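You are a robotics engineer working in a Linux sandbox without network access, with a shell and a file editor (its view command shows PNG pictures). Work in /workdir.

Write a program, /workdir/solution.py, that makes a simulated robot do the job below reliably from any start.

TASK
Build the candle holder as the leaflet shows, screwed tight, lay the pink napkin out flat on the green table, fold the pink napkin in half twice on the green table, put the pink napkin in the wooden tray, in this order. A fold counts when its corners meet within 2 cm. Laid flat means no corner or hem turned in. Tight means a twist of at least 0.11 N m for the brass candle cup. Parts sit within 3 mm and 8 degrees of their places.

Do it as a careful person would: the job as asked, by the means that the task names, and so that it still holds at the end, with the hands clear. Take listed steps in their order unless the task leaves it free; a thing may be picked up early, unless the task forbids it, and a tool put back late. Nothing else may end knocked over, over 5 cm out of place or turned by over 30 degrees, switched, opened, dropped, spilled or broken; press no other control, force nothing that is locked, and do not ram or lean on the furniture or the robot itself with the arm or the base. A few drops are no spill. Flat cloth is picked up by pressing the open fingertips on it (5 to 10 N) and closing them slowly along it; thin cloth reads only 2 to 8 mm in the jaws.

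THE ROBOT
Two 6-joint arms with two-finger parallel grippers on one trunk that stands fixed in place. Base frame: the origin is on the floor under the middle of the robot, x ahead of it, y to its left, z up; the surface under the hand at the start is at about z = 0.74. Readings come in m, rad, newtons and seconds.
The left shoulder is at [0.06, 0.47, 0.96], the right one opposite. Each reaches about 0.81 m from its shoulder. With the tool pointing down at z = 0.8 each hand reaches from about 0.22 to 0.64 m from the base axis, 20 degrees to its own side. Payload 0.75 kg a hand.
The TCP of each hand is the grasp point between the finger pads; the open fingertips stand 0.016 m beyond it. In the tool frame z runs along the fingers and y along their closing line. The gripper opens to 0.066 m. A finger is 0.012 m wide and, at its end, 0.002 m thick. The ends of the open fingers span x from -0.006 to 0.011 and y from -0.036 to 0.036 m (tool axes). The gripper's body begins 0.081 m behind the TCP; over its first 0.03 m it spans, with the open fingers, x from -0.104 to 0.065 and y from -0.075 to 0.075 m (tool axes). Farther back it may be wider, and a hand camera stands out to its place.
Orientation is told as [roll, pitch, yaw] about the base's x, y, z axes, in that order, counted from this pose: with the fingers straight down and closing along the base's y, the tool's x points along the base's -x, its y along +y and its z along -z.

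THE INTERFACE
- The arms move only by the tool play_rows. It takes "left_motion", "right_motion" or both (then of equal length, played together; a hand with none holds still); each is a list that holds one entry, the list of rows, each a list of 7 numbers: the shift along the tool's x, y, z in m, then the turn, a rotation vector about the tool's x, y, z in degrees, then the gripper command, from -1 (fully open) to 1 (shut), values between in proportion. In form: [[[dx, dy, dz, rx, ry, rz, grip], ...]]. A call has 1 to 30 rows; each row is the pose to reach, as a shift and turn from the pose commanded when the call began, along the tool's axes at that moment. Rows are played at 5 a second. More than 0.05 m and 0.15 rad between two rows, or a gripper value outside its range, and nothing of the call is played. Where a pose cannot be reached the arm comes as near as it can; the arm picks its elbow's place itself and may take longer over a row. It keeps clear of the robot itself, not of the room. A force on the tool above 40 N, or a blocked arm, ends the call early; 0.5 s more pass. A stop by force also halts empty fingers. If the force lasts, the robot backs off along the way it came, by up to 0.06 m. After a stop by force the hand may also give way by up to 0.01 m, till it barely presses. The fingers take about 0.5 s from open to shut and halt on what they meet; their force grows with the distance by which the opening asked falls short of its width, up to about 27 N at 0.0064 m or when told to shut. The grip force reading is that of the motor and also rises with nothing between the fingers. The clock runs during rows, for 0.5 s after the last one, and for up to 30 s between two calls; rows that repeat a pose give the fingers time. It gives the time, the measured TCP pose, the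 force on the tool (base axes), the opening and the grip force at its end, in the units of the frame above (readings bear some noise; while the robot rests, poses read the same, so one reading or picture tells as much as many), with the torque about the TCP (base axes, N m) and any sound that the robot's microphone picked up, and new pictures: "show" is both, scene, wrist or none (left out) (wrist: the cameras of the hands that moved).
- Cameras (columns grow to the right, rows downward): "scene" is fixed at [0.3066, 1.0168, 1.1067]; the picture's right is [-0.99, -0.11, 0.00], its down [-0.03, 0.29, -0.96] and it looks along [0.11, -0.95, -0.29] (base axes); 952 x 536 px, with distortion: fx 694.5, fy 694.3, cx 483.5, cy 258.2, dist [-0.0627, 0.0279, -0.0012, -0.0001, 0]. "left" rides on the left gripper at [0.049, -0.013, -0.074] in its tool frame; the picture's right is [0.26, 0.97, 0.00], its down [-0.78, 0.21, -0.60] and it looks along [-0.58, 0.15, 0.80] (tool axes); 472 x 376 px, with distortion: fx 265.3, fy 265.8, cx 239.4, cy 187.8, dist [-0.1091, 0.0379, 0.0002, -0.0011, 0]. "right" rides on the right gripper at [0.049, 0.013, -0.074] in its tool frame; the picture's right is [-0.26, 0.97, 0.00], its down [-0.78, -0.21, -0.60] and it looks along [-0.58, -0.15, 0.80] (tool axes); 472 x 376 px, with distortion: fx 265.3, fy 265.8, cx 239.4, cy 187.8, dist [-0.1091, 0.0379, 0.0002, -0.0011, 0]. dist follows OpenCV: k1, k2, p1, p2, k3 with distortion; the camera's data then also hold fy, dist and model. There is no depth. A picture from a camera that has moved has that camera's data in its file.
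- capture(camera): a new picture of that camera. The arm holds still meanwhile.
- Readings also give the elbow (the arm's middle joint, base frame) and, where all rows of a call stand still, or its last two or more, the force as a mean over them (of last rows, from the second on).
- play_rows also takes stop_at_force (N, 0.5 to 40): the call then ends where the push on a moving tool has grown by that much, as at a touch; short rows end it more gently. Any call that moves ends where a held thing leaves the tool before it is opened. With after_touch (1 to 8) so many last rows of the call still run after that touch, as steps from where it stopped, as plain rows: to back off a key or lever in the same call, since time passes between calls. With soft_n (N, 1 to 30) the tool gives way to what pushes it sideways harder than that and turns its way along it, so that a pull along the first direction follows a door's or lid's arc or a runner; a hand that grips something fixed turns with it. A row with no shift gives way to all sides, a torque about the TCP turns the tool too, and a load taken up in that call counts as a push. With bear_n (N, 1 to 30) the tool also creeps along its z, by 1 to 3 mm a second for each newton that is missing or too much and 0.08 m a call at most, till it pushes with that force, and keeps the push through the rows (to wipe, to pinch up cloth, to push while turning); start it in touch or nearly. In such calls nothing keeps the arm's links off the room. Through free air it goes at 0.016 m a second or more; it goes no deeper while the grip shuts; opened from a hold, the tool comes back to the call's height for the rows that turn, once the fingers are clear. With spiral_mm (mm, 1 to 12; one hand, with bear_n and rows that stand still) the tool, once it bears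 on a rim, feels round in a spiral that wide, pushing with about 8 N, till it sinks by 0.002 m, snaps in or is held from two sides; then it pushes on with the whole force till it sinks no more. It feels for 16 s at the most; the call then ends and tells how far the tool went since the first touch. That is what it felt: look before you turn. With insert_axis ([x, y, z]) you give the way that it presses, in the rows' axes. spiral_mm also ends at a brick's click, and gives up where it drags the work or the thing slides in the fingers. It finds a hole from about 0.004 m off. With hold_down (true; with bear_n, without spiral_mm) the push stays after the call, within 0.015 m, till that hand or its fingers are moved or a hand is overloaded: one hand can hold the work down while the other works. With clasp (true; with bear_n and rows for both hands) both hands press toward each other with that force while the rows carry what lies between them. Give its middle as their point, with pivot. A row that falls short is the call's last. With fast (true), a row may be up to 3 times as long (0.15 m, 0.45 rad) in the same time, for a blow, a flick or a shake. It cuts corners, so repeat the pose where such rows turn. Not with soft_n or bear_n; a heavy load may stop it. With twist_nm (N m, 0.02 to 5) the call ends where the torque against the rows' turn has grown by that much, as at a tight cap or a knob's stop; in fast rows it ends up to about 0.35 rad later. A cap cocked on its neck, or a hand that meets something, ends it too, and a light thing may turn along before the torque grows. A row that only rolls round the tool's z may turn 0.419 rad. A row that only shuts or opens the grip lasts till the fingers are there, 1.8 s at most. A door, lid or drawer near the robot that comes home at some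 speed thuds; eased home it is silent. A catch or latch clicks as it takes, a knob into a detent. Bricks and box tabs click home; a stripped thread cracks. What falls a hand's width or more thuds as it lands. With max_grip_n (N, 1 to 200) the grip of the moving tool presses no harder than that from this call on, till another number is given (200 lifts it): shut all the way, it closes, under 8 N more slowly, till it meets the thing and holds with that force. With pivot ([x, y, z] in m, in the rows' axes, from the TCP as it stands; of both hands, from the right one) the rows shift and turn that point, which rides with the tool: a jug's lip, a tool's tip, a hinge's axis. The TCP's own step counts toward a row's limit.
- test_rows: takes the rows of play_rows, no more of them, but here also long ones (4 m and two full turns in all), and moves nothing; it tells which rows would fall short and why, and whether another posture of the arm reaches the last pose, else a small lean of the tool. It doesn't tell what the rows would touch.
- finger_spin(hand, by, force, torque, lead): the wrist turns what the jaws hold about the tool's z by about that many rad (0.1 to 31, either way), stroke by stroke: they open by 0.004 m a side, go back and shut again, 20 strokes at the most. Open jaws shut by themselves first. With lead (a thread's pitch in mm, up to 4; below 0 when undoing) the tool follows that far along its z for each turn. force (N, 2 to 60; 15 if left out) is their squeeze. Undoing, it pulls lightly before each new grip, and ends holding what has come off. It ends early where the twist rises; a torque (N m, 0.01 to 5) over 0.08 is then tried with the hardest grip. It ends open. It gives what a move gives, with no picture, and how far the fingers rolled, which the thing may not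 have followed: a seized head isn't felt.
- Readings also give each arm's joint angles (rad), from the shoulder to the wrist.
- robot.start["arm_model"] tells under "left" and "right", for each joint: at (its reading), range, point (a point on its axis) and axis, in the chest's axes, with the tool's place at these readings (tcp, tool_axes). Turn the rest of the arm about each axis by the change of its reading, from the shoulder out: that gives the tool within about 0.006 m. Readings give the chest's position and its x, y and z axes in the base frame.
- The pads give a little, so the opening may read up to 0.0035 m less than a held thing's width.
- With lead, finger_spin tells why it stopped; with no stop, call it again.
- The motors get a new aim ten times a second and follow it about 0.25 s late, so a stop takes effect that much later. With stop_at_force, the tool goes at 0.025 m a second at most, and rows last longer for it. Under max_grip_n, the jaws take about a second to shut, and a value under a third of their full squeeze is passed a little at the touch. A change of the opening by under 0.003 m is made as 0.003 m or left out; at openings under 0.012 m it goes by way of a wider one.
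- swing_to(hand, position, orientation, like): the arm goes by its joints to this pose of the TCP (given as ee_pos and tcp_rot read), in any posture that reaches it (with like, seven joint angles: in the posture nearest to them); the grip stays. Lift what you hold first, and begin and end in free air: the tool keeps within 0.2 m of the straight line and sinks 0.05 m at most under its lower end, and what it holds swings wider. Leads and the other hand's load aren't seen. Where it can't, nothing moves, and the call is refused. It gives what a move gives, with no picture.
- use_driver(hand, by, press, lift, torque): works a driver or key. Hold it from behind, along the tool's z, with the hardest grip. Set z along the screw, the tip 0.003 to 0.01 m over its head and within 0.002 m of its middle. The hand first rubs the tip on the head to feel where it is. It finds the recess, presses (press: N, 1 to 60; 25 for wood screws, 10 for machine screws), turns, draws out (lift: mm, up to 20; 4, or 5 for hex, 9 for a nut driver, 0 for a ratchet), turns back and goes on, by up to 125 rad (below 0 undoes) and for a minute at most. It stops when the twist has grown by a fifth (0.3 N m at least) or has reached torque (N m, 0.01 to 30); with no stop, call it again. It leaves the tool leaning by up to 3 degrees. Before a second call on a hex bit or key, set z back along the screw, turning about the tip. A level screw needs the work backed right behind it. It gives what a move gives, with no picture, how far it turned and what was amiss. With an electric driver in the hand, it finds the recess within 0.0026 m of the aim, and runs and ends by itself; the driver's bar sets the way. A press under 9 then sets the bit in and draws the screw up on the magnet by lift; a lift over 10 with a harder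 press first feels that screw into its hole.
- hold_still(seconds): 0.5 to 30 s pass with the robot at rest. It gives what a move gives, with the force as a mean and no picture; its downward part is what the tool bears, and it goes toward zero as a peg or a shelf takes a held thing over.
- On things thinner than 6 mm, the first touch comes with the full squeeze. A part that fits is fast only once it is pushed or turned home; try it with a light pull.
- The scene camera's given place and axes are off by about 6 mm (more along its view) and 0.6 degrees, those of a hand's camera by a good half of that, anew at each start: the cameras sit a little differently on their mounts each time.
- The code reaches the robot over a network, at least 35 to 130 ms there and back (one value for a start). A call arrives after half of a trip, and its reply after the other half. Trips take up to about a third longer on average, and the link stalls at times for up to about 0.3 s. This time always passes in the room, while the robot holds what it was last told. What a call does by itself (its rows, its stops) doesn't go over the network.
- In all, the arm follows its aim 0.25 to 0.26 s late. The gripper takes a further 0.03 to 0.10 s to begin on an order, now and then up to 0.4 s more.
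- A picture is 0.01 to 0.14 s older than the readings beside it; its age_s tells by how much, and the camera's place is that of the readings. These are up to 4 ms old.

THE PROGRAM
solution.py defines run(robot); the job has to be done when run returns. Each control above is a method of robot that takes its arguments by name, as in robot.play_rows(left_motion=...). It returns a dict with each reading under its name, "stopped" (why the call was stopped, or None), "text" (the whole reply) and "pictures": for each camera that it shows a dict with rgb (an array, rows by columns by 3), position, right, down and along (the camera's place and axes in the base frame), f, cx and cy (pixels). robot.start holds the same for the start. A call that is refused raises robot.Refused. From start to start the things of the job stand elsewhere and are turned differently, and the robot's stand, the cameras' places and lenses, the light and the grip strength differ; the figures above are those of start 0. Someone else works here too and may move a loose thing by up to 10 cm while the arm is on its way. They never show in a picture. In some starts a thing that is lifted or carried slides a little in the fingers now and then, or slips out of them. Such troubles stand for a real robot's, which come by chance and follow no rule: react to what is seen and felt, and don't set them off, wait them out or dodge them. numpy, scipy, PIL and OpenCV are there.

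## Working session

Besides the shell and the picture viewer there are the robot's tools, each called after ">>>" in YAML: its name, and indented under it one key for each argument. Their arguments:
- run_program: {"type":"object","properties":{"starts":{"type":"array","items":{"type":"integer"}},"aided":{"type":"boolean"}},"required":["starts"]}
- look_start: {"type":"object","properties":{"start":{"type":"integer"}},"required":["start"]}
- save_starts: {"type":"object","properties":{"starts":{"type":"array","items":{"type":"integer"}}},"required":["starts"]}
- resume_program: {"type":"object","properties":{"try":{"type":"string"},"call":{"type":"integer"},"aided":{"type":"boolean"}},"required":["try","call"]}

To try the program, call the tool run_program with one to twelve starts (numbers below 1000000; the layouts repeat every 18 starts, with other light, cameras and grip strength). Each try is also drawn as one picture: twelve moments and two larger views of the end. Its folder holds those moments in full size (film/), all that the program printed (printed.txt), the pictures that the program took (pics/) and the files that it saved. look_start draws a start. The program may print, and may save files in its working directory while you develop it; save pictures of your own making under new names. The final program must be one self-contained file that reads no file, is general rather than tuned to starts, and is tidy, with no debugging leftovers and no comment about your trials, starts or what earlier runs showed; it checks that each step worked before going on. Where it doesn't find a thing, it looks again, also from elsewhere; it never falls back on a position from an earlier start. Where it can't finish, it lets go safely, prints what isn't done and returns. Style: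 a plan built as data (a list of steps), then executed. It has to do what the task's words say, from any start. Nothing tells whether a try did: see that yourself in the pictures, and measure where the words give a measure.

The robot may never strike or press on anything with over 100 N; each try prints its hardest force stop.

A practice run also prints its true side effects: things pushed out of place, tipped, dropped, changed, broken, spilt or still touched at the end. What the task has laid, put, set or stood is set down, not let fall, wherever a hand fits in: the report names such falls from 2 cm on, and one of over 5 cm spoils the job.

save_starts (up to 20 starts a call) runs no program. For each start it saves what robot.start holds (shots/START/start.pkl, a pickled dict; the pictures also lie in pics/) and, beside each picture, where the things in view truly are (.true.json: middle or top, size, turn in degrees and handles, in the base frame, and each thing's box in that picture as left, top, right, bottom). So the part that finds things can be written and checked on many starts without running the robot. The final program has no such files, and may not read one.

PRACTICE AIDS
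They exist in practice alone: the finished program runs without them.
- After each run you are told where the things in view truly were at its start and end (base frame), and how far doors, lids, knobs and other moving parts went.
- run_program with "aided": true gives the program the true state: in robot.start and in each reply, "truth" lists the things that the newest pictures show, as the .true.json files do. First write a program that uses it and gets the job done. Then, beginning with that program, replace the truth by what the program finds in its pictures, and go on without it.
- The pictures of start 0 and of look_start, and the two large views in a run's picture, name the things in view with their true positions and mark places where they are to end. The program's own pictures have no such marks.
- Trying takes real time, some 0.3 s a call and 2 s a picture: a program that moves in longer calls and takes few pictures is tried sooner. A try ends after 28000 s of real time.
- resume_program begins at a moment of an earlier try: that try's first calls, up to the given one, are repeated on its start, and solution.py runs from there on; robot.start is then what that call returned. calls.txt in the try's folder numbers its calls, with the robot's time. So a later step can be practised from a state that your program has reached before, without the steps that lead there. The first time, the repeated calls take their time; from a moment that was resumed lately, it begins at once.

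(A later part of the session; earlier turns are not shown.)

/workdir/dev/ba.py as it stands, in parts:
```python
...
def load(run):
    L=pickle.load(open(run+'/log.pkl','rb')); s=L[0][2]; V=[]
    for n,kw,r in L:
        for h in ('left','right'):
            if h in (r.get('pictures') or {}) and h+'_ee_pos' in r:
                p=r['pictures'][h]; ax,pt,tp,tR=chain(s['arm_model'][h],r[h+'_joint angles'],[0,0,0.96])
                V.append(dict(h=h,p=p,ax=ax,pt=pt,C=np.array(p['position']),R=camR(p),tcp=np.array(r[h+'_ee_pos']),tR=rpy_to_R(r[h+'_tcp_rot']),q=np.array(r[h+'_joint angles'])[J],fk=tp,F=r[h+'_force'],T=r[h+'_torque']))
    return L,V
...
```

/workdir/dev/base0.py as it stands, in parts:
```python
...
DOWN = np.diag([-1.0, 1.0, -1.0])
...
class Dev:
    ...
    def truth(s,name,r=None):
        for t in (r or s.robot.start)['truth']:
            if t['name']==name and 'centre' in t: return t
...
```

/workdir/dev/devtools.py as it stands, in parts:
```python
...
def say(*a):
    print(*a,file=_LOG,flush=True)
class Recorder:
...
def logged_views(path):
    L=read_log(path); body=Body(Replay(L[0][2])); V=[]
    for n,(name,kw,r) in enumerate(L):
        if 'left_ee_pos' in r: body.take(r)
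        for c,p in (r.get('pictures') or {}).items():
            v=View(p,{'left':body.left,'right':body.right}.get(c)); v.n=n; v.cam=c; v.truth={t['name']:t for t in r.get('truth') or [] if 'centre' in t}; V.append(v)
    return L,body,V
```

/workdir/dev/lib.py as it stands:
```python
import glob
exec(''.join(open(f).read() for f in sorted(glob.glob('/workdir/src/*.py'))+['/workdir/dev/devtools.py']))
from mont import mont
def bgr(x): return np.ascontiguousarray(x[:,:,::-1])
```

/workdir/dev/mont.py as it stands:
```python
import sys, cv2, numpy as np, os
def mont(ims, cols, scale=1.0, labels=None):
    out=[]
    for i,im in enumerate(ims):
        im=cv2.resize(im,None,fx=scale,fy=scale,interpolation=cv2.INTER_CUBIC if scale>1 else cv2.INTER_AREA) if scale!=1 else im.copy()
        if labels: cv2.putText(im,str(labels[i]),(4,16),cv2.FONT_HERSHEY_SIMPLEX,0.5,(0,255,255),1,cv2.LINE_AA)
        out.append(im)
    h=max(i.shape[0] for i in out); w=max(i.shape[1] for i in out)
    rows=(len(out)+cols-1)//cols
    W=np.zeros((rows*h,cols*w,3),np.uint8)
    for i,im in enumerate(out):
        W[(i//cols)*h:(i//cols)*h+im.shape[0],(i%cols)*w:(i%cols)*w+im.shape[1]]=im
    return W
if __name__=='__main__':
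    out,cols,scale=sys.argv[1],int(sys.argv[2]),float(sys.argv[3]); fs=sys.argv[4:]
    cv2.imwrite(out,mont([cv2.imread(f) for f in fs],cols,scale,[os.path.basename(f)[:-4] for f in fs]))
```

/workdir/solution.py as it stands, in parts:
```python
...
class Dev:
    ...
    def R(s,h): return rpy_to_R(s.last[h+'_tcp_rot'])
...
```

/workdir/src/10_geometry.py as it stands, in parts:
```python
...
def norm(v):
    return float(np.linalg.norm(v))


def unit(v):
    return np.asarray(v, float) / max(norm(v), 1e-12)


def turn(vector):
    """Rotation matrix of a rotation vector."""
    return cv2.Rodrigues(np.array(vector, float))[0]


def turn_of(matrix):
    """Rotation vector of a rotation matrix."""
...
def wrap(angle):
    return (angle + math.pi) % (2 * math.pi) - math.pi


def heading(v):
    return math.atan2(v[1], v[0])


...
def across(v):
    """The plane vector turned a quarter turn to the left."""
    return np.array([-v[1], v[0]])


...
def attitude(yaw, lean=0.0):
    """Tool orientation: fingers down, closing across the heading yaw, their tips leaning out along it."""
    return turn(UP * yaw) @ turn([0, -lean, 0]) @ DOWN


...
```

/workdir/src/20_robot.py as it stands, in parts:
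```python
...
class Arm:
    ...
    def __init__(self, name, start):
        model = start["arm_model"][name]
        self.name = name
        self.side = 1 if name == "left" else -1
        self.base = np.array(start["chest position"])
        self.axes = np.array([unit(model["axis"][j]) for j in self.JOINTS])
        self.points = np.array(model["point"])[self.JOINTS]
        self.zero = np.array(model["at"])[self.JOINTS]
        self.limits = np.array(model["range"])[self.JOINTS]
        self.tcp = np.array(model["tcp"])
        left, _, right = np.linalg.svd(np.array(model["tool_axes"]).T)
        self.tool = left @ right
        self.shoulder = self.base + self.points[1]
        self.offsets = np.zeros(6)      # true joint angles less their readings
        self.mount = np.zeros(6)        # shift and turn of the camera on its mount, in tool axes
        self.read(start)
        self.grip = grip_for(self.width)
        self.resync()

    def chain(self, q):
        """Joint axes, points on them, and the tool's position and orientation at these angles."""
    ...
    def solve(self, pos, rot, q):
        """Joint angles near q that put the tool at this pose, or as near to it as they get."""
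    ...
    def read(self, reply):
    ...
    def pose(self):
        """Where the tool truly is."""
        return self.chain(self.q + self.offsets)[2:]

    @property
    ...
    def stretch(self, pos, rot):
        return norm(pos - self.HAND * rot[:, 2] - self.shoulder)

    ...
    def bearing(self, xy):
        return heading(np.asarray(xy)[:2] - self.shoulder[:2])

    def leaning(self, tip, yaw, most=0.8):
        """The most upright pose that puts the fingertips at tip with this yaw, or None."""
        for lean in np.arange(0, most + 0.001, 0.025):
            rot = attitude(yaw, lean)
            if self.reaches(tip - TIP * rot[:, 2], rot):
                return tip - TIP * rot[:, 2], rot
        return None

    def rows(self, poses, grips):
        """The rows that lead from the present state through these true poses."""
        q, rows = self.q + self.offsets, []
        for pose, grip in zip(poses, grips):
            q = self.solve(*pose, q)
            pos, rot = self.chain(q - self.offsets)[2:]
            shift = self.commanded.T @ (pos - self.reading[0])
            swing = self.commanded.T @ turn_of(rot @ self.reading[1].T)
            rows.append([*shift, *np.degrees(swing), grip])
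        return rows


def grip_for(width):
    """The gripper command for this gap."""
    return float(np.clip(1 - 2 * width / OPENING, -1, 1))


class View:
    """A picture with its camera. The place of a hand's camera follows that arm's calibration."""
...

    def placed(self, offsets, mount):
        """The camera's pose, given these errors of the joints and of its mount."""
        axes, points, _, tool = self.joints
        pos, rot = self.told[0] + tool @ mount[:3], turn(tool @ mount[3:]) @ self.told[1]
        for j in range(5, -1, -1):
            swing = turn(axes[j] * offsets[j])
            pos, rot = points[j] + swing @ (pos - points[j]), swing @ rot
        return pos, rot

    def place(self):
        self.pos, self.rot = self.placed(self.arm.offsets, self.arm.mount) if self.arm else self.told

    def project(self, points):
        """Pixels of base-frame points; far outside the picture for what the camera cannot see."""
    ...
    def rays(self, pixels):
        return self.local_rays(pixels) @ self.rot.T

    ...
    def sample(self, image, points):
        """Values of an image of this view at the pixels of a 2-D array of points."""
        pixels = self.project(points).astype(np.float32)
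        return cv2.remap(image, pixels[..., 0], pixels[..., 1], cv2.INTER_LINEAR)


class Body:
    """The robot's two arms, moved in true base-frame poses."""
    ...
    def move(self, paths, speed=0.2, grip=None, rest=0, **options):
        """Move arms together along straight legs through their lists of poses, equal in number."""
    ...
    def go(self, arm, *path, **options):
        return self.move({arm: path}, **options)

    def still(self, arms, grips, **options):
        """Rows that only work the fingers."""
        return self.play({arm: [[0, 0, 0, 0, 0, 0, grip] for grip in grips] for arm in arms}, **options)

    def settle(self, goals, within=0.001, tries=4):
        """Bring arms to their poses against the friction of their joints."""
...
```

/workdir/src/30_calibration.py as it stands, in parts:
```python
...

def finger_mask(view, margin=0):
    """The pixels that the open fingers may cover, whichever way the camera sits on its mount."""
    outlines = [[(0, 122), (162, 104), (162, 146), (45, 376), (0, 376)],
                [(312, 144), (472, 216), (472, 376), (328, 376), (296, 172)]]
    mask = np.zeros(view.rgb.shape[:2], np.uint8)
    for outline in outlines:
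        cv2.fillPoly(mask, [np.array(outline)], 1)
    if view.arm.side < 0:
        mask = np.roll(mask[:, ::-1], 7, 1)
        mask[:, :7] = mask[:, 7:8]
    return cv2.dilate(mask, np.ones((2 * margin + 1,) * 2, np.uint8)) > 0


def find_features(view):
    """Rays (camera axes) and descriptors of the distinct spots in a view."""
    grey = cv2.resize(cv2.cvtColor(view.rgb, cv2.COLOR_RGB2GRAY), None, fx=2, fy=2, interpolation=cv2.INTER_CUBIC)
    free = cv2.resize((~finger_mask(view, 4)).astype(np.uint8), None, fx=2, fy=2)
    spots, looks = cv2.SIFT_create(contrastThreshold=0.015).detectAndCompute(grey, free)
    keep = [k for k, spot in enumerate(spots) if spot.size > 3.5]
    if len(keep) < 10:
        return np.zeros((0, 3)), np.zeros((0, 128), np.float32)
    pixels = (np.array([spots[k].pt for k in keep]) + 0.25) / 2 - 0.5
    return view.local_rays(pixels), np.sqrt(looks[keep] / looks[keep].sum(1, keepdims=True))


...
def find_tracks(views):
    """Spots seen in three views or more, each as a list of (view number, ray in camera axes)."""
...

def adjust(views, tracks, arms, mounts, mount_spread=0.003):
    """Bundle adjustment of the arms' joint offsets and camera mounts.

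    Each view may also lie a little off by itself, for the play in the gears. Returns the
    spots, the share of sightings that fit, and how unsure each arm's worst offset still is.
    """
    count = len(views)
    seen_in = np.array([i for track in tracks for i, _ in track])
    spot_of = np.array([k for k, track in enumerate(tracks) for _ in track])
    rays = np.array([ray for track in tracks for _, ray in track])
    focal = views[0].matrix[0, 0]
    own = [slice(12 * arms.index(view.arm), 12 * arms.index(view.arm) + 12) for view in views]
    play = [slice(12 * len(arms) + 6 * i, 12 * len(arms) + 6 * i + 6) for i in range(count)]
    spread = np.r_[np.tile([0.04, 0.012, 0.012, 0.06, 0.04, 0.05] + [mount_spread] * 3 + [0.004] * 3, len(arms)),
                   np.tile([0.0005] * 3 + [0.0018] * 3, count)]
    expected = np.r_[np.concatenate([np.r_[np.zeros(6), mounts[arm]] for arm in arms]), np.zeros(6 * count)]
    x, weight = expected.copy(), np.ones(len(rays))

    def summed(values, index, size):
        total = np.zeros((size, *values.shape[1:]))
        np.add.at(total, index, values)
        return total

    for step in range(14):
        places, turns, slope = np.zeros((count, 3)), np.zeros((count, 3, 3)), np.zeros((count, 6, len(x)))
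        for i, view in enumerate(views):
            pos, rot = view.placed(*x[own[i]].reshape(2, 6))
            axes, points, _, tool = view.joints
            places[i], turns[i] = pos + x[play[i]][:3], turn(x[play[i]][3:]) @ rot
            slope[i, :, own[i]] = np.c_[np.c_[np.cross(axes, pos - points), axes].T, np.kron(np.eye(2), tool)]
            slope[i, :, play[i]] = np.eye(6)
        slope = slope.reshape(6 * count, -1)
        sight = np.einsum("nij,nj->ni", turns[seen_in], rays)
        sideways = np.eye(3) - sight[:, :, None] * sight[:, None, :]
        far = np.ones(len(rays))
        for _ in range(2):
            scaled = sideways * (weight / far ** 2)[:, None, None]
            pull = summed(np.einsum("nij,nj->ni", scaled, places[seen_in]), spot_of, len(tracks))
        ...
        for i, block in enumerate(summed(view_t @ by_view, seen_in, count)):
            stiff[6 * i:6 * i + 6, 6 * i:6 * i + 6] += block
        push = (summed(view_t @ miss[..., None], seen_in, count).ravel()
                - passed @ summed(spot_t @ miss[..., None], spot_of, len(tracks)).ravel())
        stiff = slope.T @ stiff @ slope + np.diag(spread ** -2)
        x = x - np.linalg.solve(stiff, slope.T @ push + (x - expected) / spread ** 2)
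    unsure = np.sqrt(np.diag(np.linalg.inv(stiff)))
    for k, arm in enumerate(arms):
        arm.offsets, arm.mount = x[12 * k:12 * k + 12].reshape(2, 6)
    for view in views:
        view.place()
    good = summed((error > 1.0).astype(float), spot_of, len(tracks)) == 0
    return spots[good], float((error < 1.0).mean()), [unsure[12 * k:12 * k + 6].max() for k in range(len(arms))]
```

```bash
cd /workdir/src && python3 - <<'EOF'
s=open('20_robot.py').read()
s=s.replace("""        axes, points, _, tool = self.joints
        pos, rot = self.told[0] + tool @ mount[:3], turn(tool @ mount[3:]) @ self.told[1]
""","""        axes, points, tcp, tool = self.joints
        tip, twist = tcp + TIP * tool[:, 2], turn(tool @ mount[3:])
        pos, rot = tip + twist @ (self.told[0] - tip) + tool @ mount[:3], twist @ self.told[1]
""")
s=s.replace("# shift and turn of the camera on its mount, in tool axes","# the camera's shift on its mount and its turn about the fingertips")
open('20_robot.py','w').write(s)
s=open('30_calibration.py').read()
a=s.index('def finger_mask'); b=s.index('def find_features')
s=s[:a]+'''# Edges of the end of an open finger, in tool axes: its back, its end and its inner side.
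FINGER_EDGES = np.array([[[0.0105, 0.0412, 0.004], [0.0077, 0.0374, TIP]],
                         [[0.0077, 0.033, TIP], [-0.0016, 0.033, TIP]],
                         [[-0.0016, 0.033, TIP], [-0.0088, 0.035, -0.004]]])


def pick(image, pixels):
    """Values of an image at a 2-D array of fractional pixels."""
    pixels = np.asarray(pixels, np.float32)
    return cv2.remap(image, pixels[..., 0], pixels[..., 1], cv2.INTER_LINEAR, borderMode=cv2.BORDER_REPLICATE)


def find_edges(image, pixels, normals, reach):
    """How far along each normal the image rises most steeply, and by how much it rises there."""
    steps = np.arange(-reach, reach + 0.01, 0.25)
    line = pixels[:, None] + normals[:, None] * steps[:, None]
    rise = np.maximum(pick(image, line + normals[:, None]) - pick(image, line - normals[:, None]), 0)
    near = np.abs(steps - steps[rise.argmax(1)][:, None]) <= 1.5
    weight = near * np.maximum(rise - rise.max(1, keepdims=True) / 2, 0) + 1e-9
    return (weight * steps).sum(1) / weight.sum(1), rise.max(1)


def fit_mount(views):
    """The camera's shift on its mount, from where the open fingertips stand in these views."""
    view = views[0]
    image = np.percentile([v.rgb.max(2) for v in views], 75, axis=0).astype(np.float32)
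    tcp, tool = view.joints[2:]
    share = np.linspace(0.2, 0.8, 9)[:, None]
    edges = np.array([(a + share * (b - a)) * [1, side, 1] for side in (-1, 1) for a, b in FINGER_EDGES])
    view.pos, view.rot = view.told

    def outline(shift):
        return view.project(tcp + (edges - shift) @ tool.T)

    along = np.diff(outline(np.zeros(3))[:, [0, -1]], axis=1)[:, 0]
    normals = np.repeat([unit(across(d)) * side for d, side in zip(along, [-1] * 3 + [1] * 3)], 9, axis=0)
    soft = np.log(cv2.GaussianBlur(image, (0, 0), 1) + 10)

    def contrast(shift):
        pixels = outline(shift).reshape(1, -1, 2)
        return (pick(soft, pixels + 3 * normals) - pick(soft, pixels - 3 * normals)).mean()

    grid = np.arange(-0.012, 0.012, 0.001)
    shift = max((np.array([x, y, z]) for x in grid for y in grid for z in (-0.005, 0, 0.005)), key=contrast)
    for reach in (6, 4, 3, 2, 2):
        pixels = outline(shift).reshape(-1, 2)
        miss = find_edges(image, pixels, normals, reach)[0]
        slope = np.array([((outline(shift + d).reshape(-1, 2) - pixels) * normals).sum(1) for d in np.eye(3) * 1e-4]).T
        weight = 1 / np.sqrt(1 + (3 * miss / reach) ** 2)
        shift = shift + 1e-4 * np.linalg.lstsq(slope * weight[:, None], miss * weight, rcond=None)[0]
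    view.place()
    return shift


def finger_mask(view, margin=2):
    """The pixels that the open fingers cover."""
    outlines = [[(0, 137), (153, 114), (151, 139), (30, 376), (0, 376)],
                [(317, 154), (472, 234), (472, 376), (338, 376), (305, 175)]]
    nominal = np.array([0.049, -0.013 * view.arm.side, -0.074])
    tcp, tool = view.joints[2:]
    axes = tool.T @ view.told[1]
    mask = np.zeros(view.rgb.shape[:2], np.uint8)
    for outline in outlines:
        pixels = np.array(outline, float)
        if view.arm.side < 0:
            pixels[:, 0] = 2 * view.matrix[0, 2] - pixels[:, 0]
        depth = np.where(np.abs(pixels[:, 0] - 240) + np.abs(pixels[:, 1] - 150) < 120, 0.1, 0.05)
        pixels -= view.matrix[0, 0] * (view.arm.mount[:3] @ axes)[:2] / depth[:, None]
        border = np.array(outline) * [view.arm.side, 1] + [472 * (view.arm.side < 0), 0]
        pixels = np.where((border == 0) | (border == view.size), border, pixels)
        cv2.fillPoly(mask, [np.round(pixels).astype(np.int32)], 1)
    return cv2.dilate(mask, np.ones((2 * margin + 1,) * 2, np.uint8)) > 0


'''+s[b:]
s=s.replace("""    nominal = np.array([0.049, -0.013 * view.arm.side, -0.074])
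    tcp, tool = view.joints[2:]
    axes = tool.T @ view.told[1]
""","""    axes = view.joints[3].T @ view.told[1]
""")
s=s.replace("finger_mask(view, 4)","finger_mask(view, 8)")
s=s.replace("def adjust(views, tracks, arms, mounts, mount_spread=0.003):","def adjust(views, tracks, arms):")
s=s.replace("[mount_spread] * 3 + [0.004] * 3","[0.0003] * 3 + [0.004] * 3")
s=s.replace("np.r_[np.zeros(6), mounts[arm]]","np.r_[np.zeros(6), arm.mount[:3], np.zeros(3)]")
s=s.replace("""            axes, points, _, tool = view.joints
            places""","""            axes, points, tcp, tool = view.joints
            hinges = np.r_[points, np.tile(tcp + TIP * tool[:, 2], (3, 1))]
            twists = np.c_[np.cross(np.r_[axes, tool.T], pos - hinges), np.r_[axes, tool.T]].T
            places""")
s=s.replace("np.c_[np.c_[np.cross(axes, pos - points), axes].T, np.kron(np.eye(2), tool)]","np.c_[twists[:, :6], np.r_[tool, np.zeros((3, 3))], twists[:, 6:]]")
open('30_calibration.py','w').write(s)
EOF
cd ../dev; cat > t1.py <<'EOF'
from lib import *
np.set_printoptions(precision=2); o=[]
for s in (16,15,2,6):
    L,body,V=logged_views(f'../runs/003_start{s}'); V=[v for v in V if v.arm]
    for a in body.arms: a.mount[:3]=fit_mount([v for v in V if v.arm is a])
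    m0=[a.mount.copy() for a in body.arms]
    T=find_tracks(V); sp,share,uns=adjust(V,T,body.arms)
    print(s,len(T),share,np.degrees(uns))
    for a,m in zip(body.arms,m0): print(np.degrees(a.offsets),a.mount[:3]*1000,np.degrees(a.mount[3:]),m[:3]*1000)
    pickle.dump([(a.offsets,a.mount) for a in body.arms],open(f'cal{s}.pkl','wb'))
    for v in V[:2]:
        m=bgr(v.rgb); mk=finger_mask(v); m[cv2.morphologyEx(mk.astype(np.uint8),cv2.MORPH_GRADIENT,np.ones((2,2)))>0]=(0,255,255)
        for t in v.truth.values():
            if 'foot_top_z' in t:
                u=v.project([*t['centre'][:2],t['foot_top_z'][1]]); cv2.circle(m,(int(round(u[0])),int(round(u[1]))),1,(0,255,255),-1)
        o.append(m)
    # subsets
    full=[(a.offsets.copy(),a.mount.copy()) for a in body.arms]
    for name,idx in (('A',[0,2,7,8,9,10,12,13,16,17,18,  1,20,25,31,32,34,35,36]),('B',[2,7,8,10,13,17,18, 25,31,33,35,36])):
        for a,m in zip(body.arms,m0): a.offsets=np.zeros(6); a.mount=m.copy()
        W=[V[i] for i in idx]; [v.place() for v in W]; T=find_tracks(W); sp,share,uns=adjust(W,T,body.arms)
        for a,f in zip(body.arms,full):
            e=[]
            for xy in ((0.35,0.4),(0.5,0.3),(0.4,0.1)):
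                q=a.solve(at(np.array(xy)*[1,a.side],0.02),DOWN,a.q); p1,R1=a.chain(q+a.offsets)[2:]; p0,R0=a.chain(q+f[0])[2:]; e.append(np.r_[(p1-p0)*1000,np.degrees(turn_of(R1@R0.T))])
            print('   ',name,a.name,np.degrees(uns),np.abs(e).max(0))
cv2.imwrite('../v/a.png',mont(o,4))
EOF
python3 t1.py
```

```text
16 1107 0.8856412130069419 [0.24 0.24]
[ 0.71  0.22  0.47 -3.54  2.48  0.93] [0.96 2.38 1.75] [-0.1  -0.04 -0.01] [0.85 2.65 1.55]
[ 1.03  0.46 -0.4  -1.45  1.18  0.66] [-0.02 -0.14 -2.01] [ 0.02 -0.35  0.  ] [ 0.09 -0.45 -2.08]
    A left [0.31 0.38] [1.05 0.39 1.74 0.01 0.03 0.03]
    A right [0.31 0.38] [1.86 0.89 1.96 0.04 0.03 0.01]
    B left [0.37 0.39] [0.59 0.2  0.99 0.01 0.01 0.03]
    B right [0.37 0.39] [0.81 0.46 1.27 0.02 0.03 0.03]
15 822 0.8954841713221602 [0.24 0.24]
[-1.64 -0.16  0.02  4.36  0.28 -2.65] [-2.77  0.62  0.91] [-0.03 -0.4   0.02] [-2.48  0.56  1.17]
[ 0.82  0.42  0.14 -2.3  -0.93 -1.67] [-0.99 -0.4   0.65] [-0.25 -0.14 -0.01] [-0.98 -0.32  0.63]
    A left [0.28 0.35] [0.63 0.19 0.3  0.03 0.04 0.05]
    A right [0.28 0.35] [0.38 0.38 0.31 0.04 0.09 0.14]
    B left [0.36 0.43] [0.9  0.63 0.18 0.01 0.04 0.07]
    B right [0.36 0.43] [1.67 1.28 0.09 0.09 0.12 0.01]
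2 1091 0.912130914265386 [0.24 0.24]
[ 1.77  0.39 -0.33 -3.64 -0.39  1.22] [ 0.85 -1.31  0.71] [-0.12 -0.18 -0.01] [ 0.57 -1.17  0.53]
[ 0.39  0.56 -0.83 -2.4   2.8  -3.85] [-2.21 -0.43  0.62] [ 0.16  0.09 -0.02] [-2.18 -1.    0.6 ]
    A left [0.28 0.32] [0.94 0.55 0.08 0.03 0.03 0.08]
    A right [0.28 0.32] [0.17 0.26 0.19 0.02 0.01 0.11]
    B left [0.35 0.39] [0.15 0.28 0.44 0.04 0.07 0.02]
    B right [0.35 0.39] [0.66 0.55 1.   0.08 0.09 0.03]
6 1163 0.9167785234899329 [0.24 0.24]
[ 1.83  1.11 -0.63 -4.76 -0.   -0.14] [1.14 2.25 3.73] [-0.06 -0.41  0.  ] [1.04 2.34 3.53]
[-0.97  0.64 -0.39  1.97  1.46 -0.36] [ 0.21  4.27 -3.75] [ 0.21  0.21 -0.  ] [ 0.25  3.54 -3.72]
    A left [0.27 0.34] [0.49 0.45 0.1  0.04 0.04 0.09]
    A right [0.27 0.34] [0.2  0.13 0.16 0.02 0.06 0.14]
    B left [0.38 0.36] [0.57 0.44 0.74 0.04 0.06 0.05]
    B right [0.38 0.36] [0.67 0.79 1.28 0.08 0.09 0.04]
```

View /workdir/v/a.png

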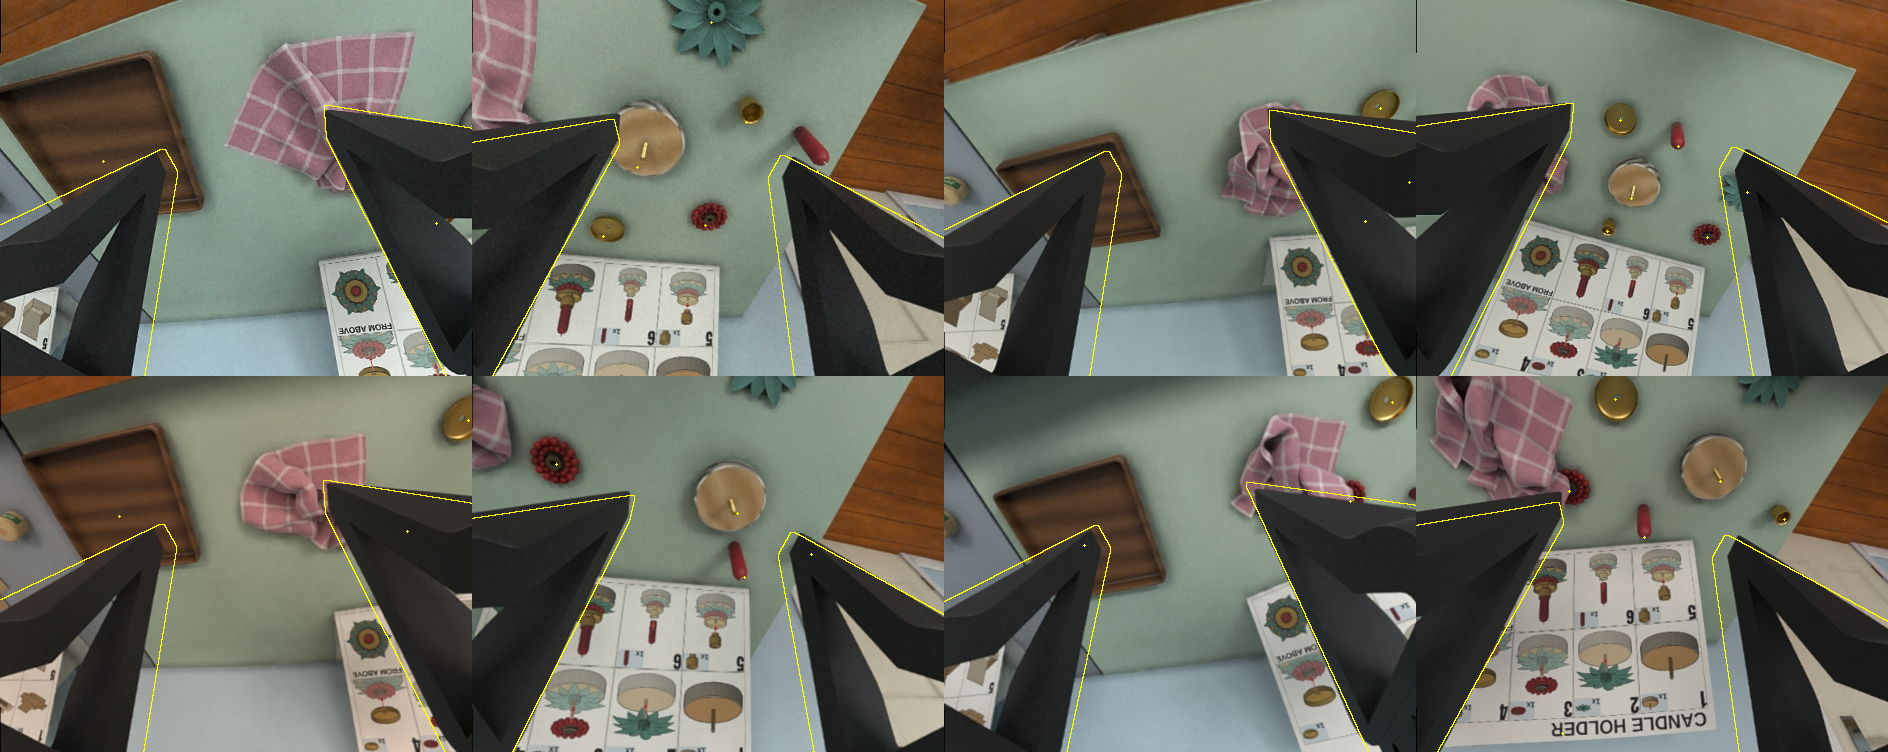

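```bash
cd /workdir/dev; cat > t4.py <<'EOF'
from lib import *
o=[]
for s in (16,6):
    L,body,V=logged_views(f'../runs/003_start{s}'); V=[v for v in V if v.arm]
    for a,c in zip(body.arms,pickle.load(open(f'cal{s}.pkl','rb'))): a.offsets,a.mount=c
    for i in (0,1,2,9,12,35):
        v=V[i]; v.place(); m=cv2.resize(bgr(v.rgb),None,fx=1.3,fy=1.3); print(v.n,v.cam,v.told[0],v.pos)
        for t in V[0].truth.values():
            if 'foot_top_z' in t:
                u=(v.project([*t['centre'][:2],t['foot_top_z'][1]])+.5)*1.3-.5; cv2.circle(m,(int(round(u[0])),int(round(u[1]))),1,(0,255,255),-1)
        o.append(m)
cv2.imwrite('../v/a.png',mont(o[:6],3))
EOF
python3 t4.py
```

```text
0 right [ 0.28   -0.1177  1.0739] [ 0.2754 -0.1158  1.0736]
0 left [0.3233 0.1778 1.0563] [0.3191 0.1867 1.0502]
2 left [0.2335 0.2378 1.0934] [0.2307 0.2476 1.0873]
9 left [0.4016 0.3079 0.9754] [0.3955 0.3161 0.972 ]
12 left [0.4089 0.1253 0.9731] [0.4025 0.1333 0.9657]
36 right [0.3345 0.0272 0.9726] [0.326  0.0294 0.9697]
0 right [ 0.2618 -0.1564  1.1528] [ 0.2639 -0.1532  1.1566]
0 left [0.2797 0.122  1.1317] [0.278  0.1203 1.1194]
2 left [0.2292 0.2342 1.0935] [0.2307 0.2359 1.0837]
9 left [0.4039 0.3065 0.9754] [0.4048 0.3077 0.9658]
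12 left [0.4076 0.124  0.9729] [0.4024 0.1221 0.9591]
36 right [0.3342 0.0283 0.9721] [0.3382 0.0267 0.9735]
```

View /workdir/v/a.png

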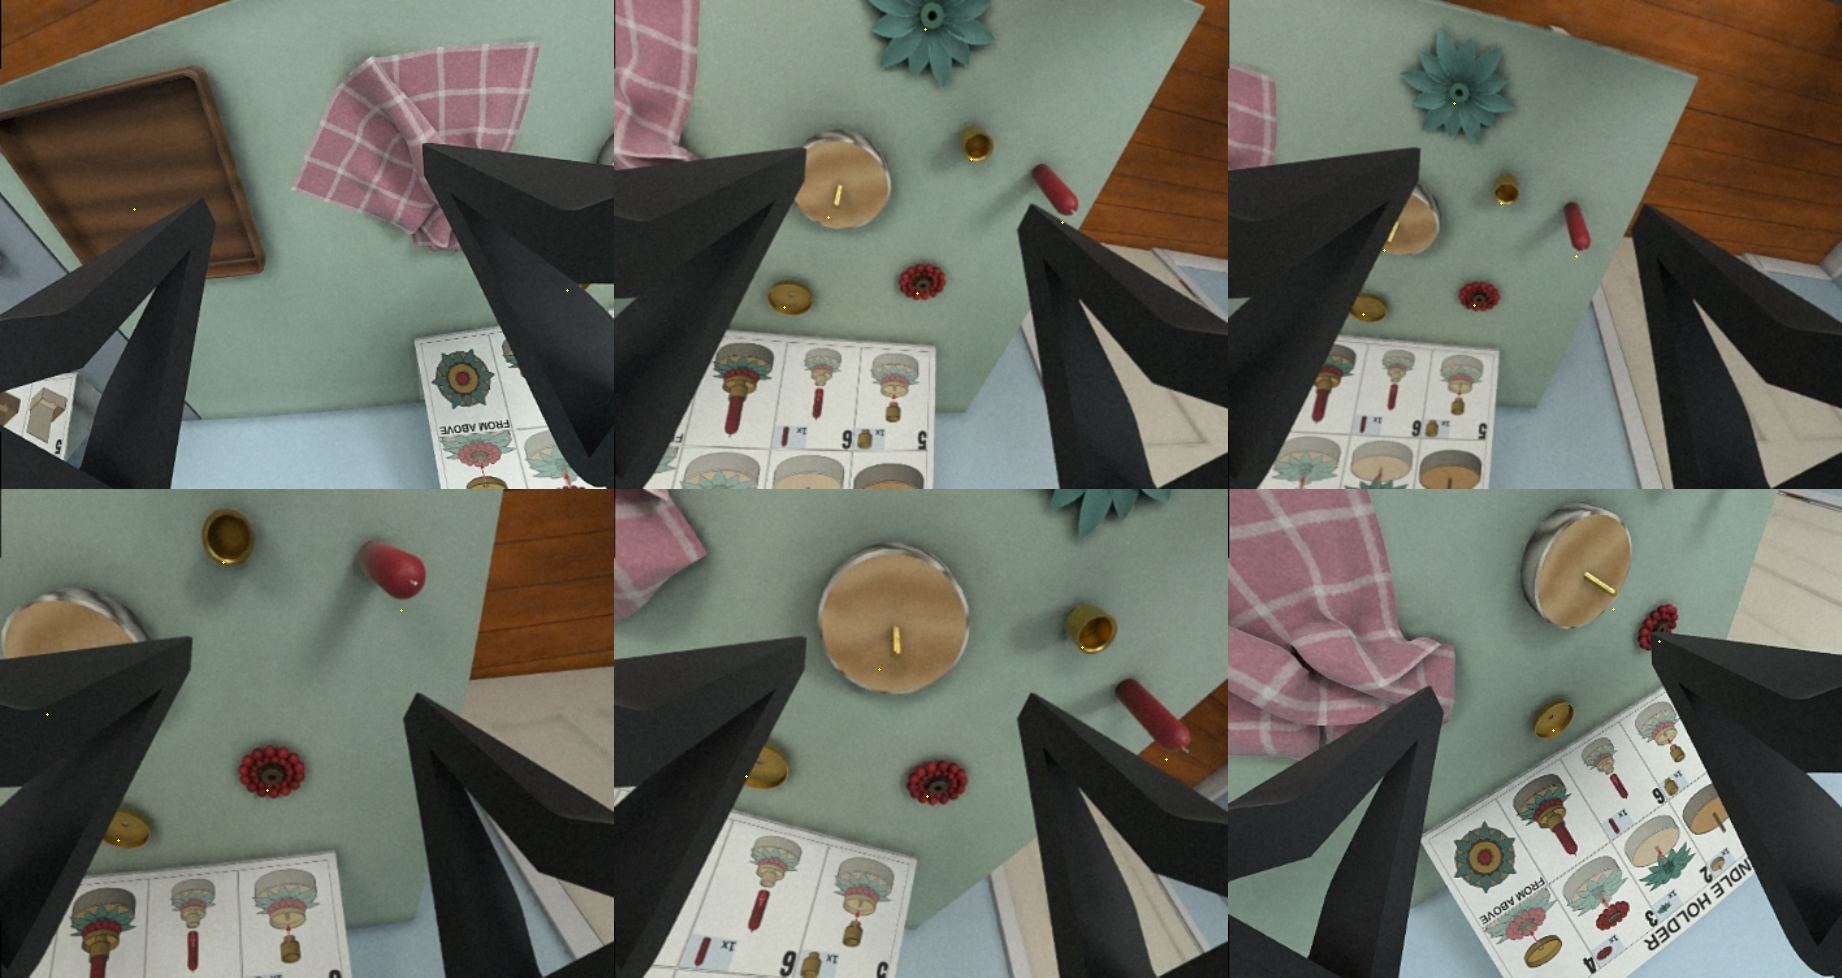

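```bash
cd /workdir/src && python3 - <<'EOF'
s=open('20_robot.py').read()
s=s.replace("""        self.mount = np.zeros(6) ""","""        self.shift = np.zeros(3)        # what the whole arm stands off its told place
        self.mount = np.zeros(6) """)
s=s.replace("""        return self.chain(self.q + self.offsets)[2:]
""","""        pos, rot = self.chain(self.q + self.offsets)[2:]
        return pos + self.shift, rot
""")
s=s.replace("pos - self.HAND * rot[:, 2] - self.shoulder)","pos - self.HAND * rot[:, 2] - self.shoulder - self.shift)")
s=s.replace("q = self.solve(*pose, q)","q = self.solve(pose[0] - self.shift, pose[1], q)")
s=s.replace("def placed(self, offsets, mount):","def placed(self, offsets, mount, shift):")
s=s.replace("given these errors of the joints and of its mount.","given these errors of the joints, its mount and the arm's place.")
s=s.replace("""swing @ rot
        return pos, rot""","""swing @ rot
        return pos + shift, rot""")
s=s.replace("self.pos, self.rot = self.placed(self.arm.offsets, self.arm.mount) if self.arm else self.told","arm = self.arm\n        self.pos, self.rot = self.placed(arm.offsets, arm.mount, arm.shift) if arm else self.told")
open('20_robot.py','w').write(s)
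s=open('30_calibration.py').read()
s=s.replace("slice(12 * arms.index(view.arm), 12 * arms.index(view.arm) + 12)","slice(15 * arms.index(view.arm), 15 * arms.index(view.arm) + 15)")
s=s.replace("slice(12 * len(arms) + 6 * i, 12 * len(arms) + 6 * i + 6)","slice(15 * len(arms) + 6 * i, 15 * len(arms) + 6 * i + 6)")
s=s.replace("[0.004] * 3, len(arms))","[0.004] * 3 + [0.01] * 3, len(arms))")
s=s.replace("arm.mount[:3], np.zeros(3)]","arm.mount[:3], np.zeros(6)]")
s=s.replace("view.placed(*x[own[i]].reshape(2, 6))","view.placed(*np.split(x[own[i]], [6, 12]))")
s=s.replace("np.c_[twists[:, :6], np.r_[tool, np.zeros((3, 3))], twists[:, 6:]]","np.c_[twists[:, :6], np.eye(6, 3) @ tool, twists[:, 6:], np.eye(6, 3)]")
s=s.replace("arm.offsets, arm.mount = x[12 * k:12 * k + 12].reshape(2, 6)","arm.offsets, arm.mount, arm.shift = np.split(x[15 * k:15 * k + 15], [6, 12])")
s=s.replace("unsure[12 * k:12 * k + 6]","unsure[15 * k + 1:15 * k + 6]")
a=s.index('def finger_mask'); b=s.index('def find_features')
s=s[:a]+'''def finger_mask(view, margin=2):
    """The pixels that the open fingers cover."""
    tcp, tool = view.joints[2:]
    camera = View.__new__(View)
    mask = np.zeros(view.rgb.shape[:2], np.uint8)
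    for side in (-1, 1):
        tip = FINGER_EDGES.reshape(-1, 3) * [1, side, 1] - view.arm.mount[:3]
        local = (tcp + tip @ tool.T - view.told[0]) @ view.told[1]
        pixels = cv2.projectPoints(local, np.zeros(3), np.zeros(3), view.matrix, view.dist)[0][:, 0]
        ends = [pixels[a] + 600 * unit(pixels[a] - pixels[b]) for a, b in ((0, 1), (5, 4))]
        outline = np.r_[[ends[0]], pixels, [ends[1]], [ends[0] + ends[1] - pixels[2]]]
        cv2.fillPoly(mask, [np.round(outline).astype(np.int32)], 1)
    return cv2.dilate(mask, np.ones((2 * margin + 1,) * 2, np.uint8)) > 0


'''.replace("    camera = View.__new__(View)\n","")+s[b:]
open('30_calibration.py','w').write(s)
EOF
cd ../dev; cat > t1.py <<'EOF'
from lib import *
np.set_printoptions(precision=2); o=[]
def tri(vs,us):
    A=0;b=0
    for v,u in zip(vs,us):
        d=v.rays(u); P=np.eye(3)-np.outer(d,d); A=A+P; b=b+P@v.pos
    return np.linalg.solve(A,b)
for s in (16,15,2,6):
    L,body,V=logged_views(f'../runs/003_start{s}'); V=[v for v in V if v.arm]
    for a in body.arms: a.mount[:3]=fit_mount([v for v in V if v.arm is a])
    T=find_tracks(V); sp,share,uns=adjust(V,T,body.arms)
    print(s,len(T),share,np.degrees(uns))
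    for a in body.arms: print(np.degrees(a.offsets),a.mount[:3]*1000,np.degrees(a.mount[3:]),a.shift*1000,'tcp err at start',(a.chain(a.zero+a.offsets)[2]+a.shift-a.chain(a.zero)[2])*1000)
    pickle.dump([(a.offsets,a.mount,a.shift) for a in body.arms],open(f'cal{s}.pkl','wb'))
    for name in ('teal leaf collar','red berry ring'):
        t=V[0].truth[name]; c=np.array([*t['centre'][:2],0.752]); vs=[];us=[]
        for v in V:
            u=v.project(c)
            if v.arm is not body.left or min(u)<25 or (u>v.size-25).any() or finger_mask(v,20)[int(u[1]),int(u[0])] or norm(c-v.pos)>0.36: continue
            g=np.arange(-0.025,0.025,0.0005); P=c+np.stack([*np.meshgrid(g,g,indexing='ij'),np.zeros((100,100))],-1)
            im=v.sample(v.rgb[...,1].astype(np.float32),P); r=cv2.GaussianBlur(im,(0,0),9)-cv2.GaussianBlur(im,(0,0),4); r[:12]=r[-12:]=0; r[:,:12]=r[:,-12:]=0
            k=np.unravel_index(r.argmax(),r.shape); vs.append(v); us.append(v.project(P[k]))
        for rep in range(3):
            X=tri(vs,us); e=np.array([norm(v.project(X)-u) for v,u in zip(vs,us)]); k=e<max(1.5,np.median(e)*1.5); vs=[v for v,x in zip(vs,k) if x]; us=[v for v,x in zip(us,k) if x]
        print('   ',name,len(vs),np.median(e).round(2),(X-c)*1000)
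    for v in V[:2]:
        m=bgr(v.rgb); mk=finger_mask(v); m[cv2.morphologyEx(mk.astype(np.uint8),cv2.MORPH_GRADIENT,np.ones((2,2)))>0]=(0,255,255)
        o.append(m)
cv2.imwrite('../v/a.png',mont(o,4,0.7))
EOF
python3 t1.py
```

```text
16 1096 0.8773028739867355 [0.24 0.24]
[ 0.67  0.03  0.55 -3.54  2.59  0.86] [0.89 2.67 1.55] [-0.06 -0.05 -0.01] [ 0.41 -1.78 -1.11] tcp err at start [-3.01 11.34 -3.22]
[ 0.9   0.41 -0.16 -1.51  1.06  0.64] [ 0.02 -0.55 -2.12] [ 0.02 -0.36  0.  ] [-0.44  1.79  1.16] tcp err at start [-3.29  0.6  -0.88]
    teal leaf collar 7 0.13 [-9.86  1.83 -1.97]
    red berry ring 3 2.53 [-21.19  -2.88  26.78]
15 857 0.8981316725978647 [0.24 0.24]
[-1.29  0.04  0.01  4.33  0.14 -2.6 ] [-2.65  0.5   1.12] [-0.07 -0.4   0.02] [2.13 1.   2.09] tcp err at start [-2.61 -4.73  2.44]
[ 0.62  0.29 -0.   -2.26 -0.74 -1.62] [-1.06 -0.27  0.63] [-0.28 -0.13 -0.01] [-2.15 -1.01 -2.05] tcp err at start [ 1.56  0.49 -4.36]
    teal leaf collar 2 0.42 [ 0.4  -1.52  2.16]
    red berry ring 1 0.0 [ 132.19   11.08 -129.2 ]
2 1107 0.9138082673702727 [0.24 0.24]
[ 1.47  0.11 -0.17 -3.63 -0.32  1.14] [ 0.7  -0.99  0.41] [-0.11 -0.15 -0.01] [-1.36 -2.23 -1.69] tcp err at start [ 1.7  -0.64 -1.18]
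[ 0.45  0.49 -0.46 -2.44  2.54 -3.92] [-2.16 -0.88  0.53] [ 0.2   0.08 -0.03] [1.35 2.23 1.71] tcp err at start [ 2.16 -5.9   0.54]
    teal leaf collar 6 0.07 [-0.44 -1.76 -1.26]
    red berry ring 3 3.19 [ 4.68  0.72 14.97]
6 1173 0.9153198653198653 [0.24 0.24]
[ 1.41  0.8  -0.55 -4.74  0.13 -0.2 ] [0.99 2.5  3.47] [-0.04 -0.4   0.  ] [-2.57 -1.76 -2.66] tcp err at start [ 3.7  -0.32 -5.16]
[-0.76  0.71 -0.03  1.91  1.11 -0.44] [ 0.27  3.89 -3.74] [ 0.24  0.2  -0.  ] [2.55 1.75 2.69] tcp err at start [-0.05  0.96 -1.7 ]
    teal leaf collar 2 0.13 [-2.13  2.06 -3.11]
    red berry ring 4 2.84 [9.61 3.63 6.95]
```

View /workdir/v/a.png

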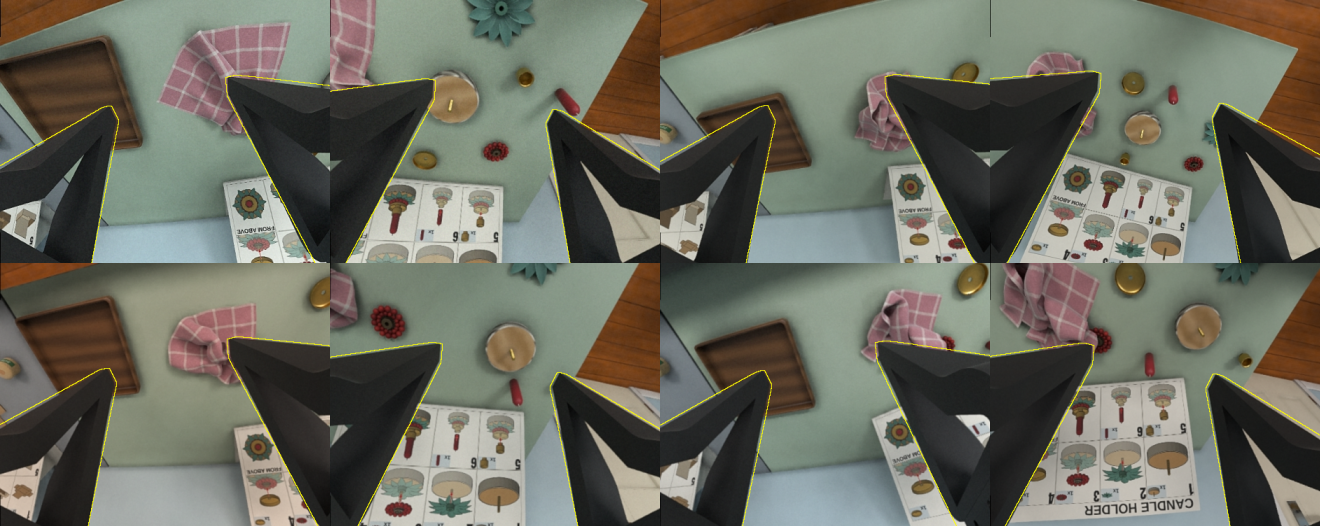

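```bash
cd /workdir/src && python3 - <<'EOF'
s=open('30_calibration.py').read()
s=s.replace("15 * arms.index(view.arm), 15 * arms.index(view.arm) + 15","12 * arms.index(view.arm), 12 * arms.index(view.arm) + 12")
s=s.replace("15 * len(arms)","12 * len(arms)")
s=s.replace("[0.004] * 3 + [0.01] * 3, len(arms))","[0.004] * 3, len(arms))")
s=s.replace("arm.mount[:3], np.zeros(6)]","arm.mount[:3], np.zeros(3)]")
s=s.replace("view.placed(*np.split(x[own[i]], [6, 12]))","view.placed(*x[own[i]].reshape(2, 6))")
s=s.replace(", twists[:, 6:], np.eye(6, 3)]",", twists[:, 6:]]")
s=s.replace("arm.offsets, arm.mount, arm.shift = np.split(x[15 * k:15 * k + 15], [6, 12])","arm.offsets, arm.mount = x[12 * k:12 * k + 12].reshape(2, 6)")
s=s.replace("unsure[15 * k + 1:15 * k + 6]","unsure[12 * k + 1:12 * k + 6]")
s+='''# Poses for the first look round: x, y (mirrored for the right hand), height, yaw and lean.
SURVEY = [((0.28, 0.27, 0.30, 0.0, 0.0), (0.28, 0.27, 0.30, -0.2, 0.0)),
          ((0.30, 0.47, 0.27, -0.5, 0.0), (0.36, 0.42, 0.27, -1.0, 0.0)),
          ((0.46, 0.46, 0.20, -1.2, 0.0), (0.48, 0.33, 0.20, -1.3, 0.0)),
          ((0.45, 0.30, 0.17, -0.3, 0.35), None),
          ((0.42, 0.10, 0.17, 0.7, 0.0), None),
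          ((0.40, 0.00, 0.18, -0.5, 0.45), None),
          ((0.33, 0.15, 0.23, -0.7, 0.0), None),
          ((0.32, 0.36, 0.26, 0.1, 0.0), (0.33, 0.12, 0.23, -0.7, 0.0)),
          (None, (0.40, 0.00, 0.18, -0.5, 0.45)),
          (None, (0.40, -0.05, 0.20, -0.9, 0.6)),
          (None, (0.40, 0.10, 0.18, 0.1, 0.0))]


def park_pose(arm):
    return at((0.30, 0.42 * arm.side), 0.27), attitude(-0.2 * arm.side)


def calibrate(body):
    """Look round with both hands and find the errors of their readings. Returns the views and spots."""
    views = []
    for stops in SURVEY:
        goals = {arm: [(at((stop[0], stop[1] * arm.side), stop[2]), attitude(stop[3] * arm.side, stop[4]))]
                 for arm, stop in zip(body.arms, stops) if stop}
        body.move(goals, grip=-1, rest=2)
        views += [body.view(arm) for arm in goals]
    body.move({arm: [park_pose(arm)] for arm in body.arms})
    for arm in body.arms:
        arm.mount[:3] = fit_mount([view for view in views if view.arm is arm])
    spots, share, unsure = adjust(views, find_tracks(views), body.arms)
    return views, spots, share, unsure


'''
open('30_calibration.py','w').write(s)
s=open('20_robot.py').read()
s=s.replace("def placed(self, offsets, mount, shift):","def placed(self, offsets, mount):").replace("given these errors of the joints, its mount and the arm's place.","given these errors of the joints and of its mount.")
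s=s.replace("return pos + shift, rot","return pos + self.arm.shift, rot").replace("self.placed(arm.offsets, arm.mount, arm.shift)","self.placed(arm.offsets, arm.mount)")
open('20_robot.py','w').write(s)
EOF
cd ../dev; cat >> devtools.py <<'EOF'
def dev_key(robot):
    return os.path.basename(os.getcwd()).split('_start')[1].split('_')[0]
def dev_cal(robot, body):
    """calibrate, or load the calibration when resumed"""
    f=f'/workdir/dev/cal/{dev_key(robot)}.pkl'
    if robot.start['t']>0.5 or (os.path.exists(f) and globals().get('SKIP_CAL')):
        for a,c in zip(body.arms,pickle.load(open(f,'rb'))): a.offsets,a.mount,a.shift=c
        return
    views,spots,share,unsure=calibrate(body); say('cal',len(spots),share,np.degrees(unsure))
    for a in body.arms: say(np.degrees(a.offsets),a.mount)
    pickle.dump([(a.offsets,a.mount,a.shift) for a in body.arms],open(f,'wb'))
EOF
mkdir -p cal; cat > mk.sh <<'EOF'
#!/bin/bash
cd /workdir; cat src/*.py dev/devtools.py dev/$1 > solution.py; python3 -m py_compile solution.py && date
EOF
chmod +x mk.sh; cat > c1.py <<'EOF'
def pinch(body,spots,gap=0.03,force=7):
    arms=list(spots)
    poses={a:a.leaning(at(xy,0.003),yaw) for a,(xy,yaw) in spots.items()}
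    up=lambda p,h:(p[0]+UP*h,p[1])
    body.move({a:[up(p,0.09)] for a,p in poses.items()},grip=grip_for(gap))
    for a,p in poses.items():
        body.go(a,up(p,0.015)); body.settle({a:up(p,0.015)},0.002)
        body.view(a)
        body.go(a,up(p,-0.012),stop_at_force=5)
        say('touch',a.pos+TIP*a.rot[:,2])
        g=np.r_[[grip_for(gap)]*3,np.linspace(grip_for(gap),1,10),1,1]
        body.still([a],g,bear_n=force,insert_axis=(a.commanded.T@-UP).tolist())
        say('pinched',a.pos+TIP*a.rot[:,2],a.width)
        body.view(a)
def run(robot):
    robot=Recorder(robot); body=Body(robot); L,R=body.arms
    dev_cal(robot,body)
    body.view()
    t=robot.truth['pink napkin']; c=np.array(t['own_corners'])[:,:2]; m=np.array(t['centre'][:2]); say(t)
    sp={}
    for a,k in ((L,3),(R,2)):
        d=unit(m-c[k]); sp[a]=(c[k]+0.022*d,heading(d))
        if abs(wrap(sp[a][1]-a.bearing(c[k])))>0.8: sp[a]=(sp[a][0],a.bearing(c[k]))
    pinch(body,sp)
    y0=m[1]
    def both(x,h,sep,lean=0.3): return {a:[(at((x,y0+a.side*sep/2),h),attitude(-0.8*a.side,lean))] for a in body.arms}
    def look():
        body.view(); say(robot.truth['pink napkin'], L.width,R.width)
    body.move({a:[(a.pos+UP*0.05,a.rot)] for a in body.arms},speed=0.1); look()
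    body.move(both(0.42,0.2,0.22),speed=0.15); look()
    body.move(both(0.42,0.36,0.22,0.6),speed=0.15,rest=3); look()
    body.move(both(0.42,0.36,0.26,0.6),speed=0.15,rest=3); look()
    body.view(L); body.view(R)
    body.move(both(0.55,0.32,0.26,0.75),speed=0.15,rest=3); look()
    body.move(both(0.50,0.22,0.26,0.6),speed=0.15); look()
    body.move(both(0.30,0.03,0.26,0.3),speed=0.15); look()
    body.still(body.arms,[grip_for(0.03)]*3); 
    body.move({a:[(a.pos+UP*0.05,a.rot)] for a in body.arms},speed=0.1); look()
    body.move({a:[(at((0.36,y0+a.side*0.17),0.33),attitude(-0.5*a.side,0.1))] for a in body.arms},grip=-1,rest=2); body.view(L); body.view(R); look()
EOF
./mk.sh c1.py
```

```text
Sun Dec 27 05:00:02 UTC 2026
```

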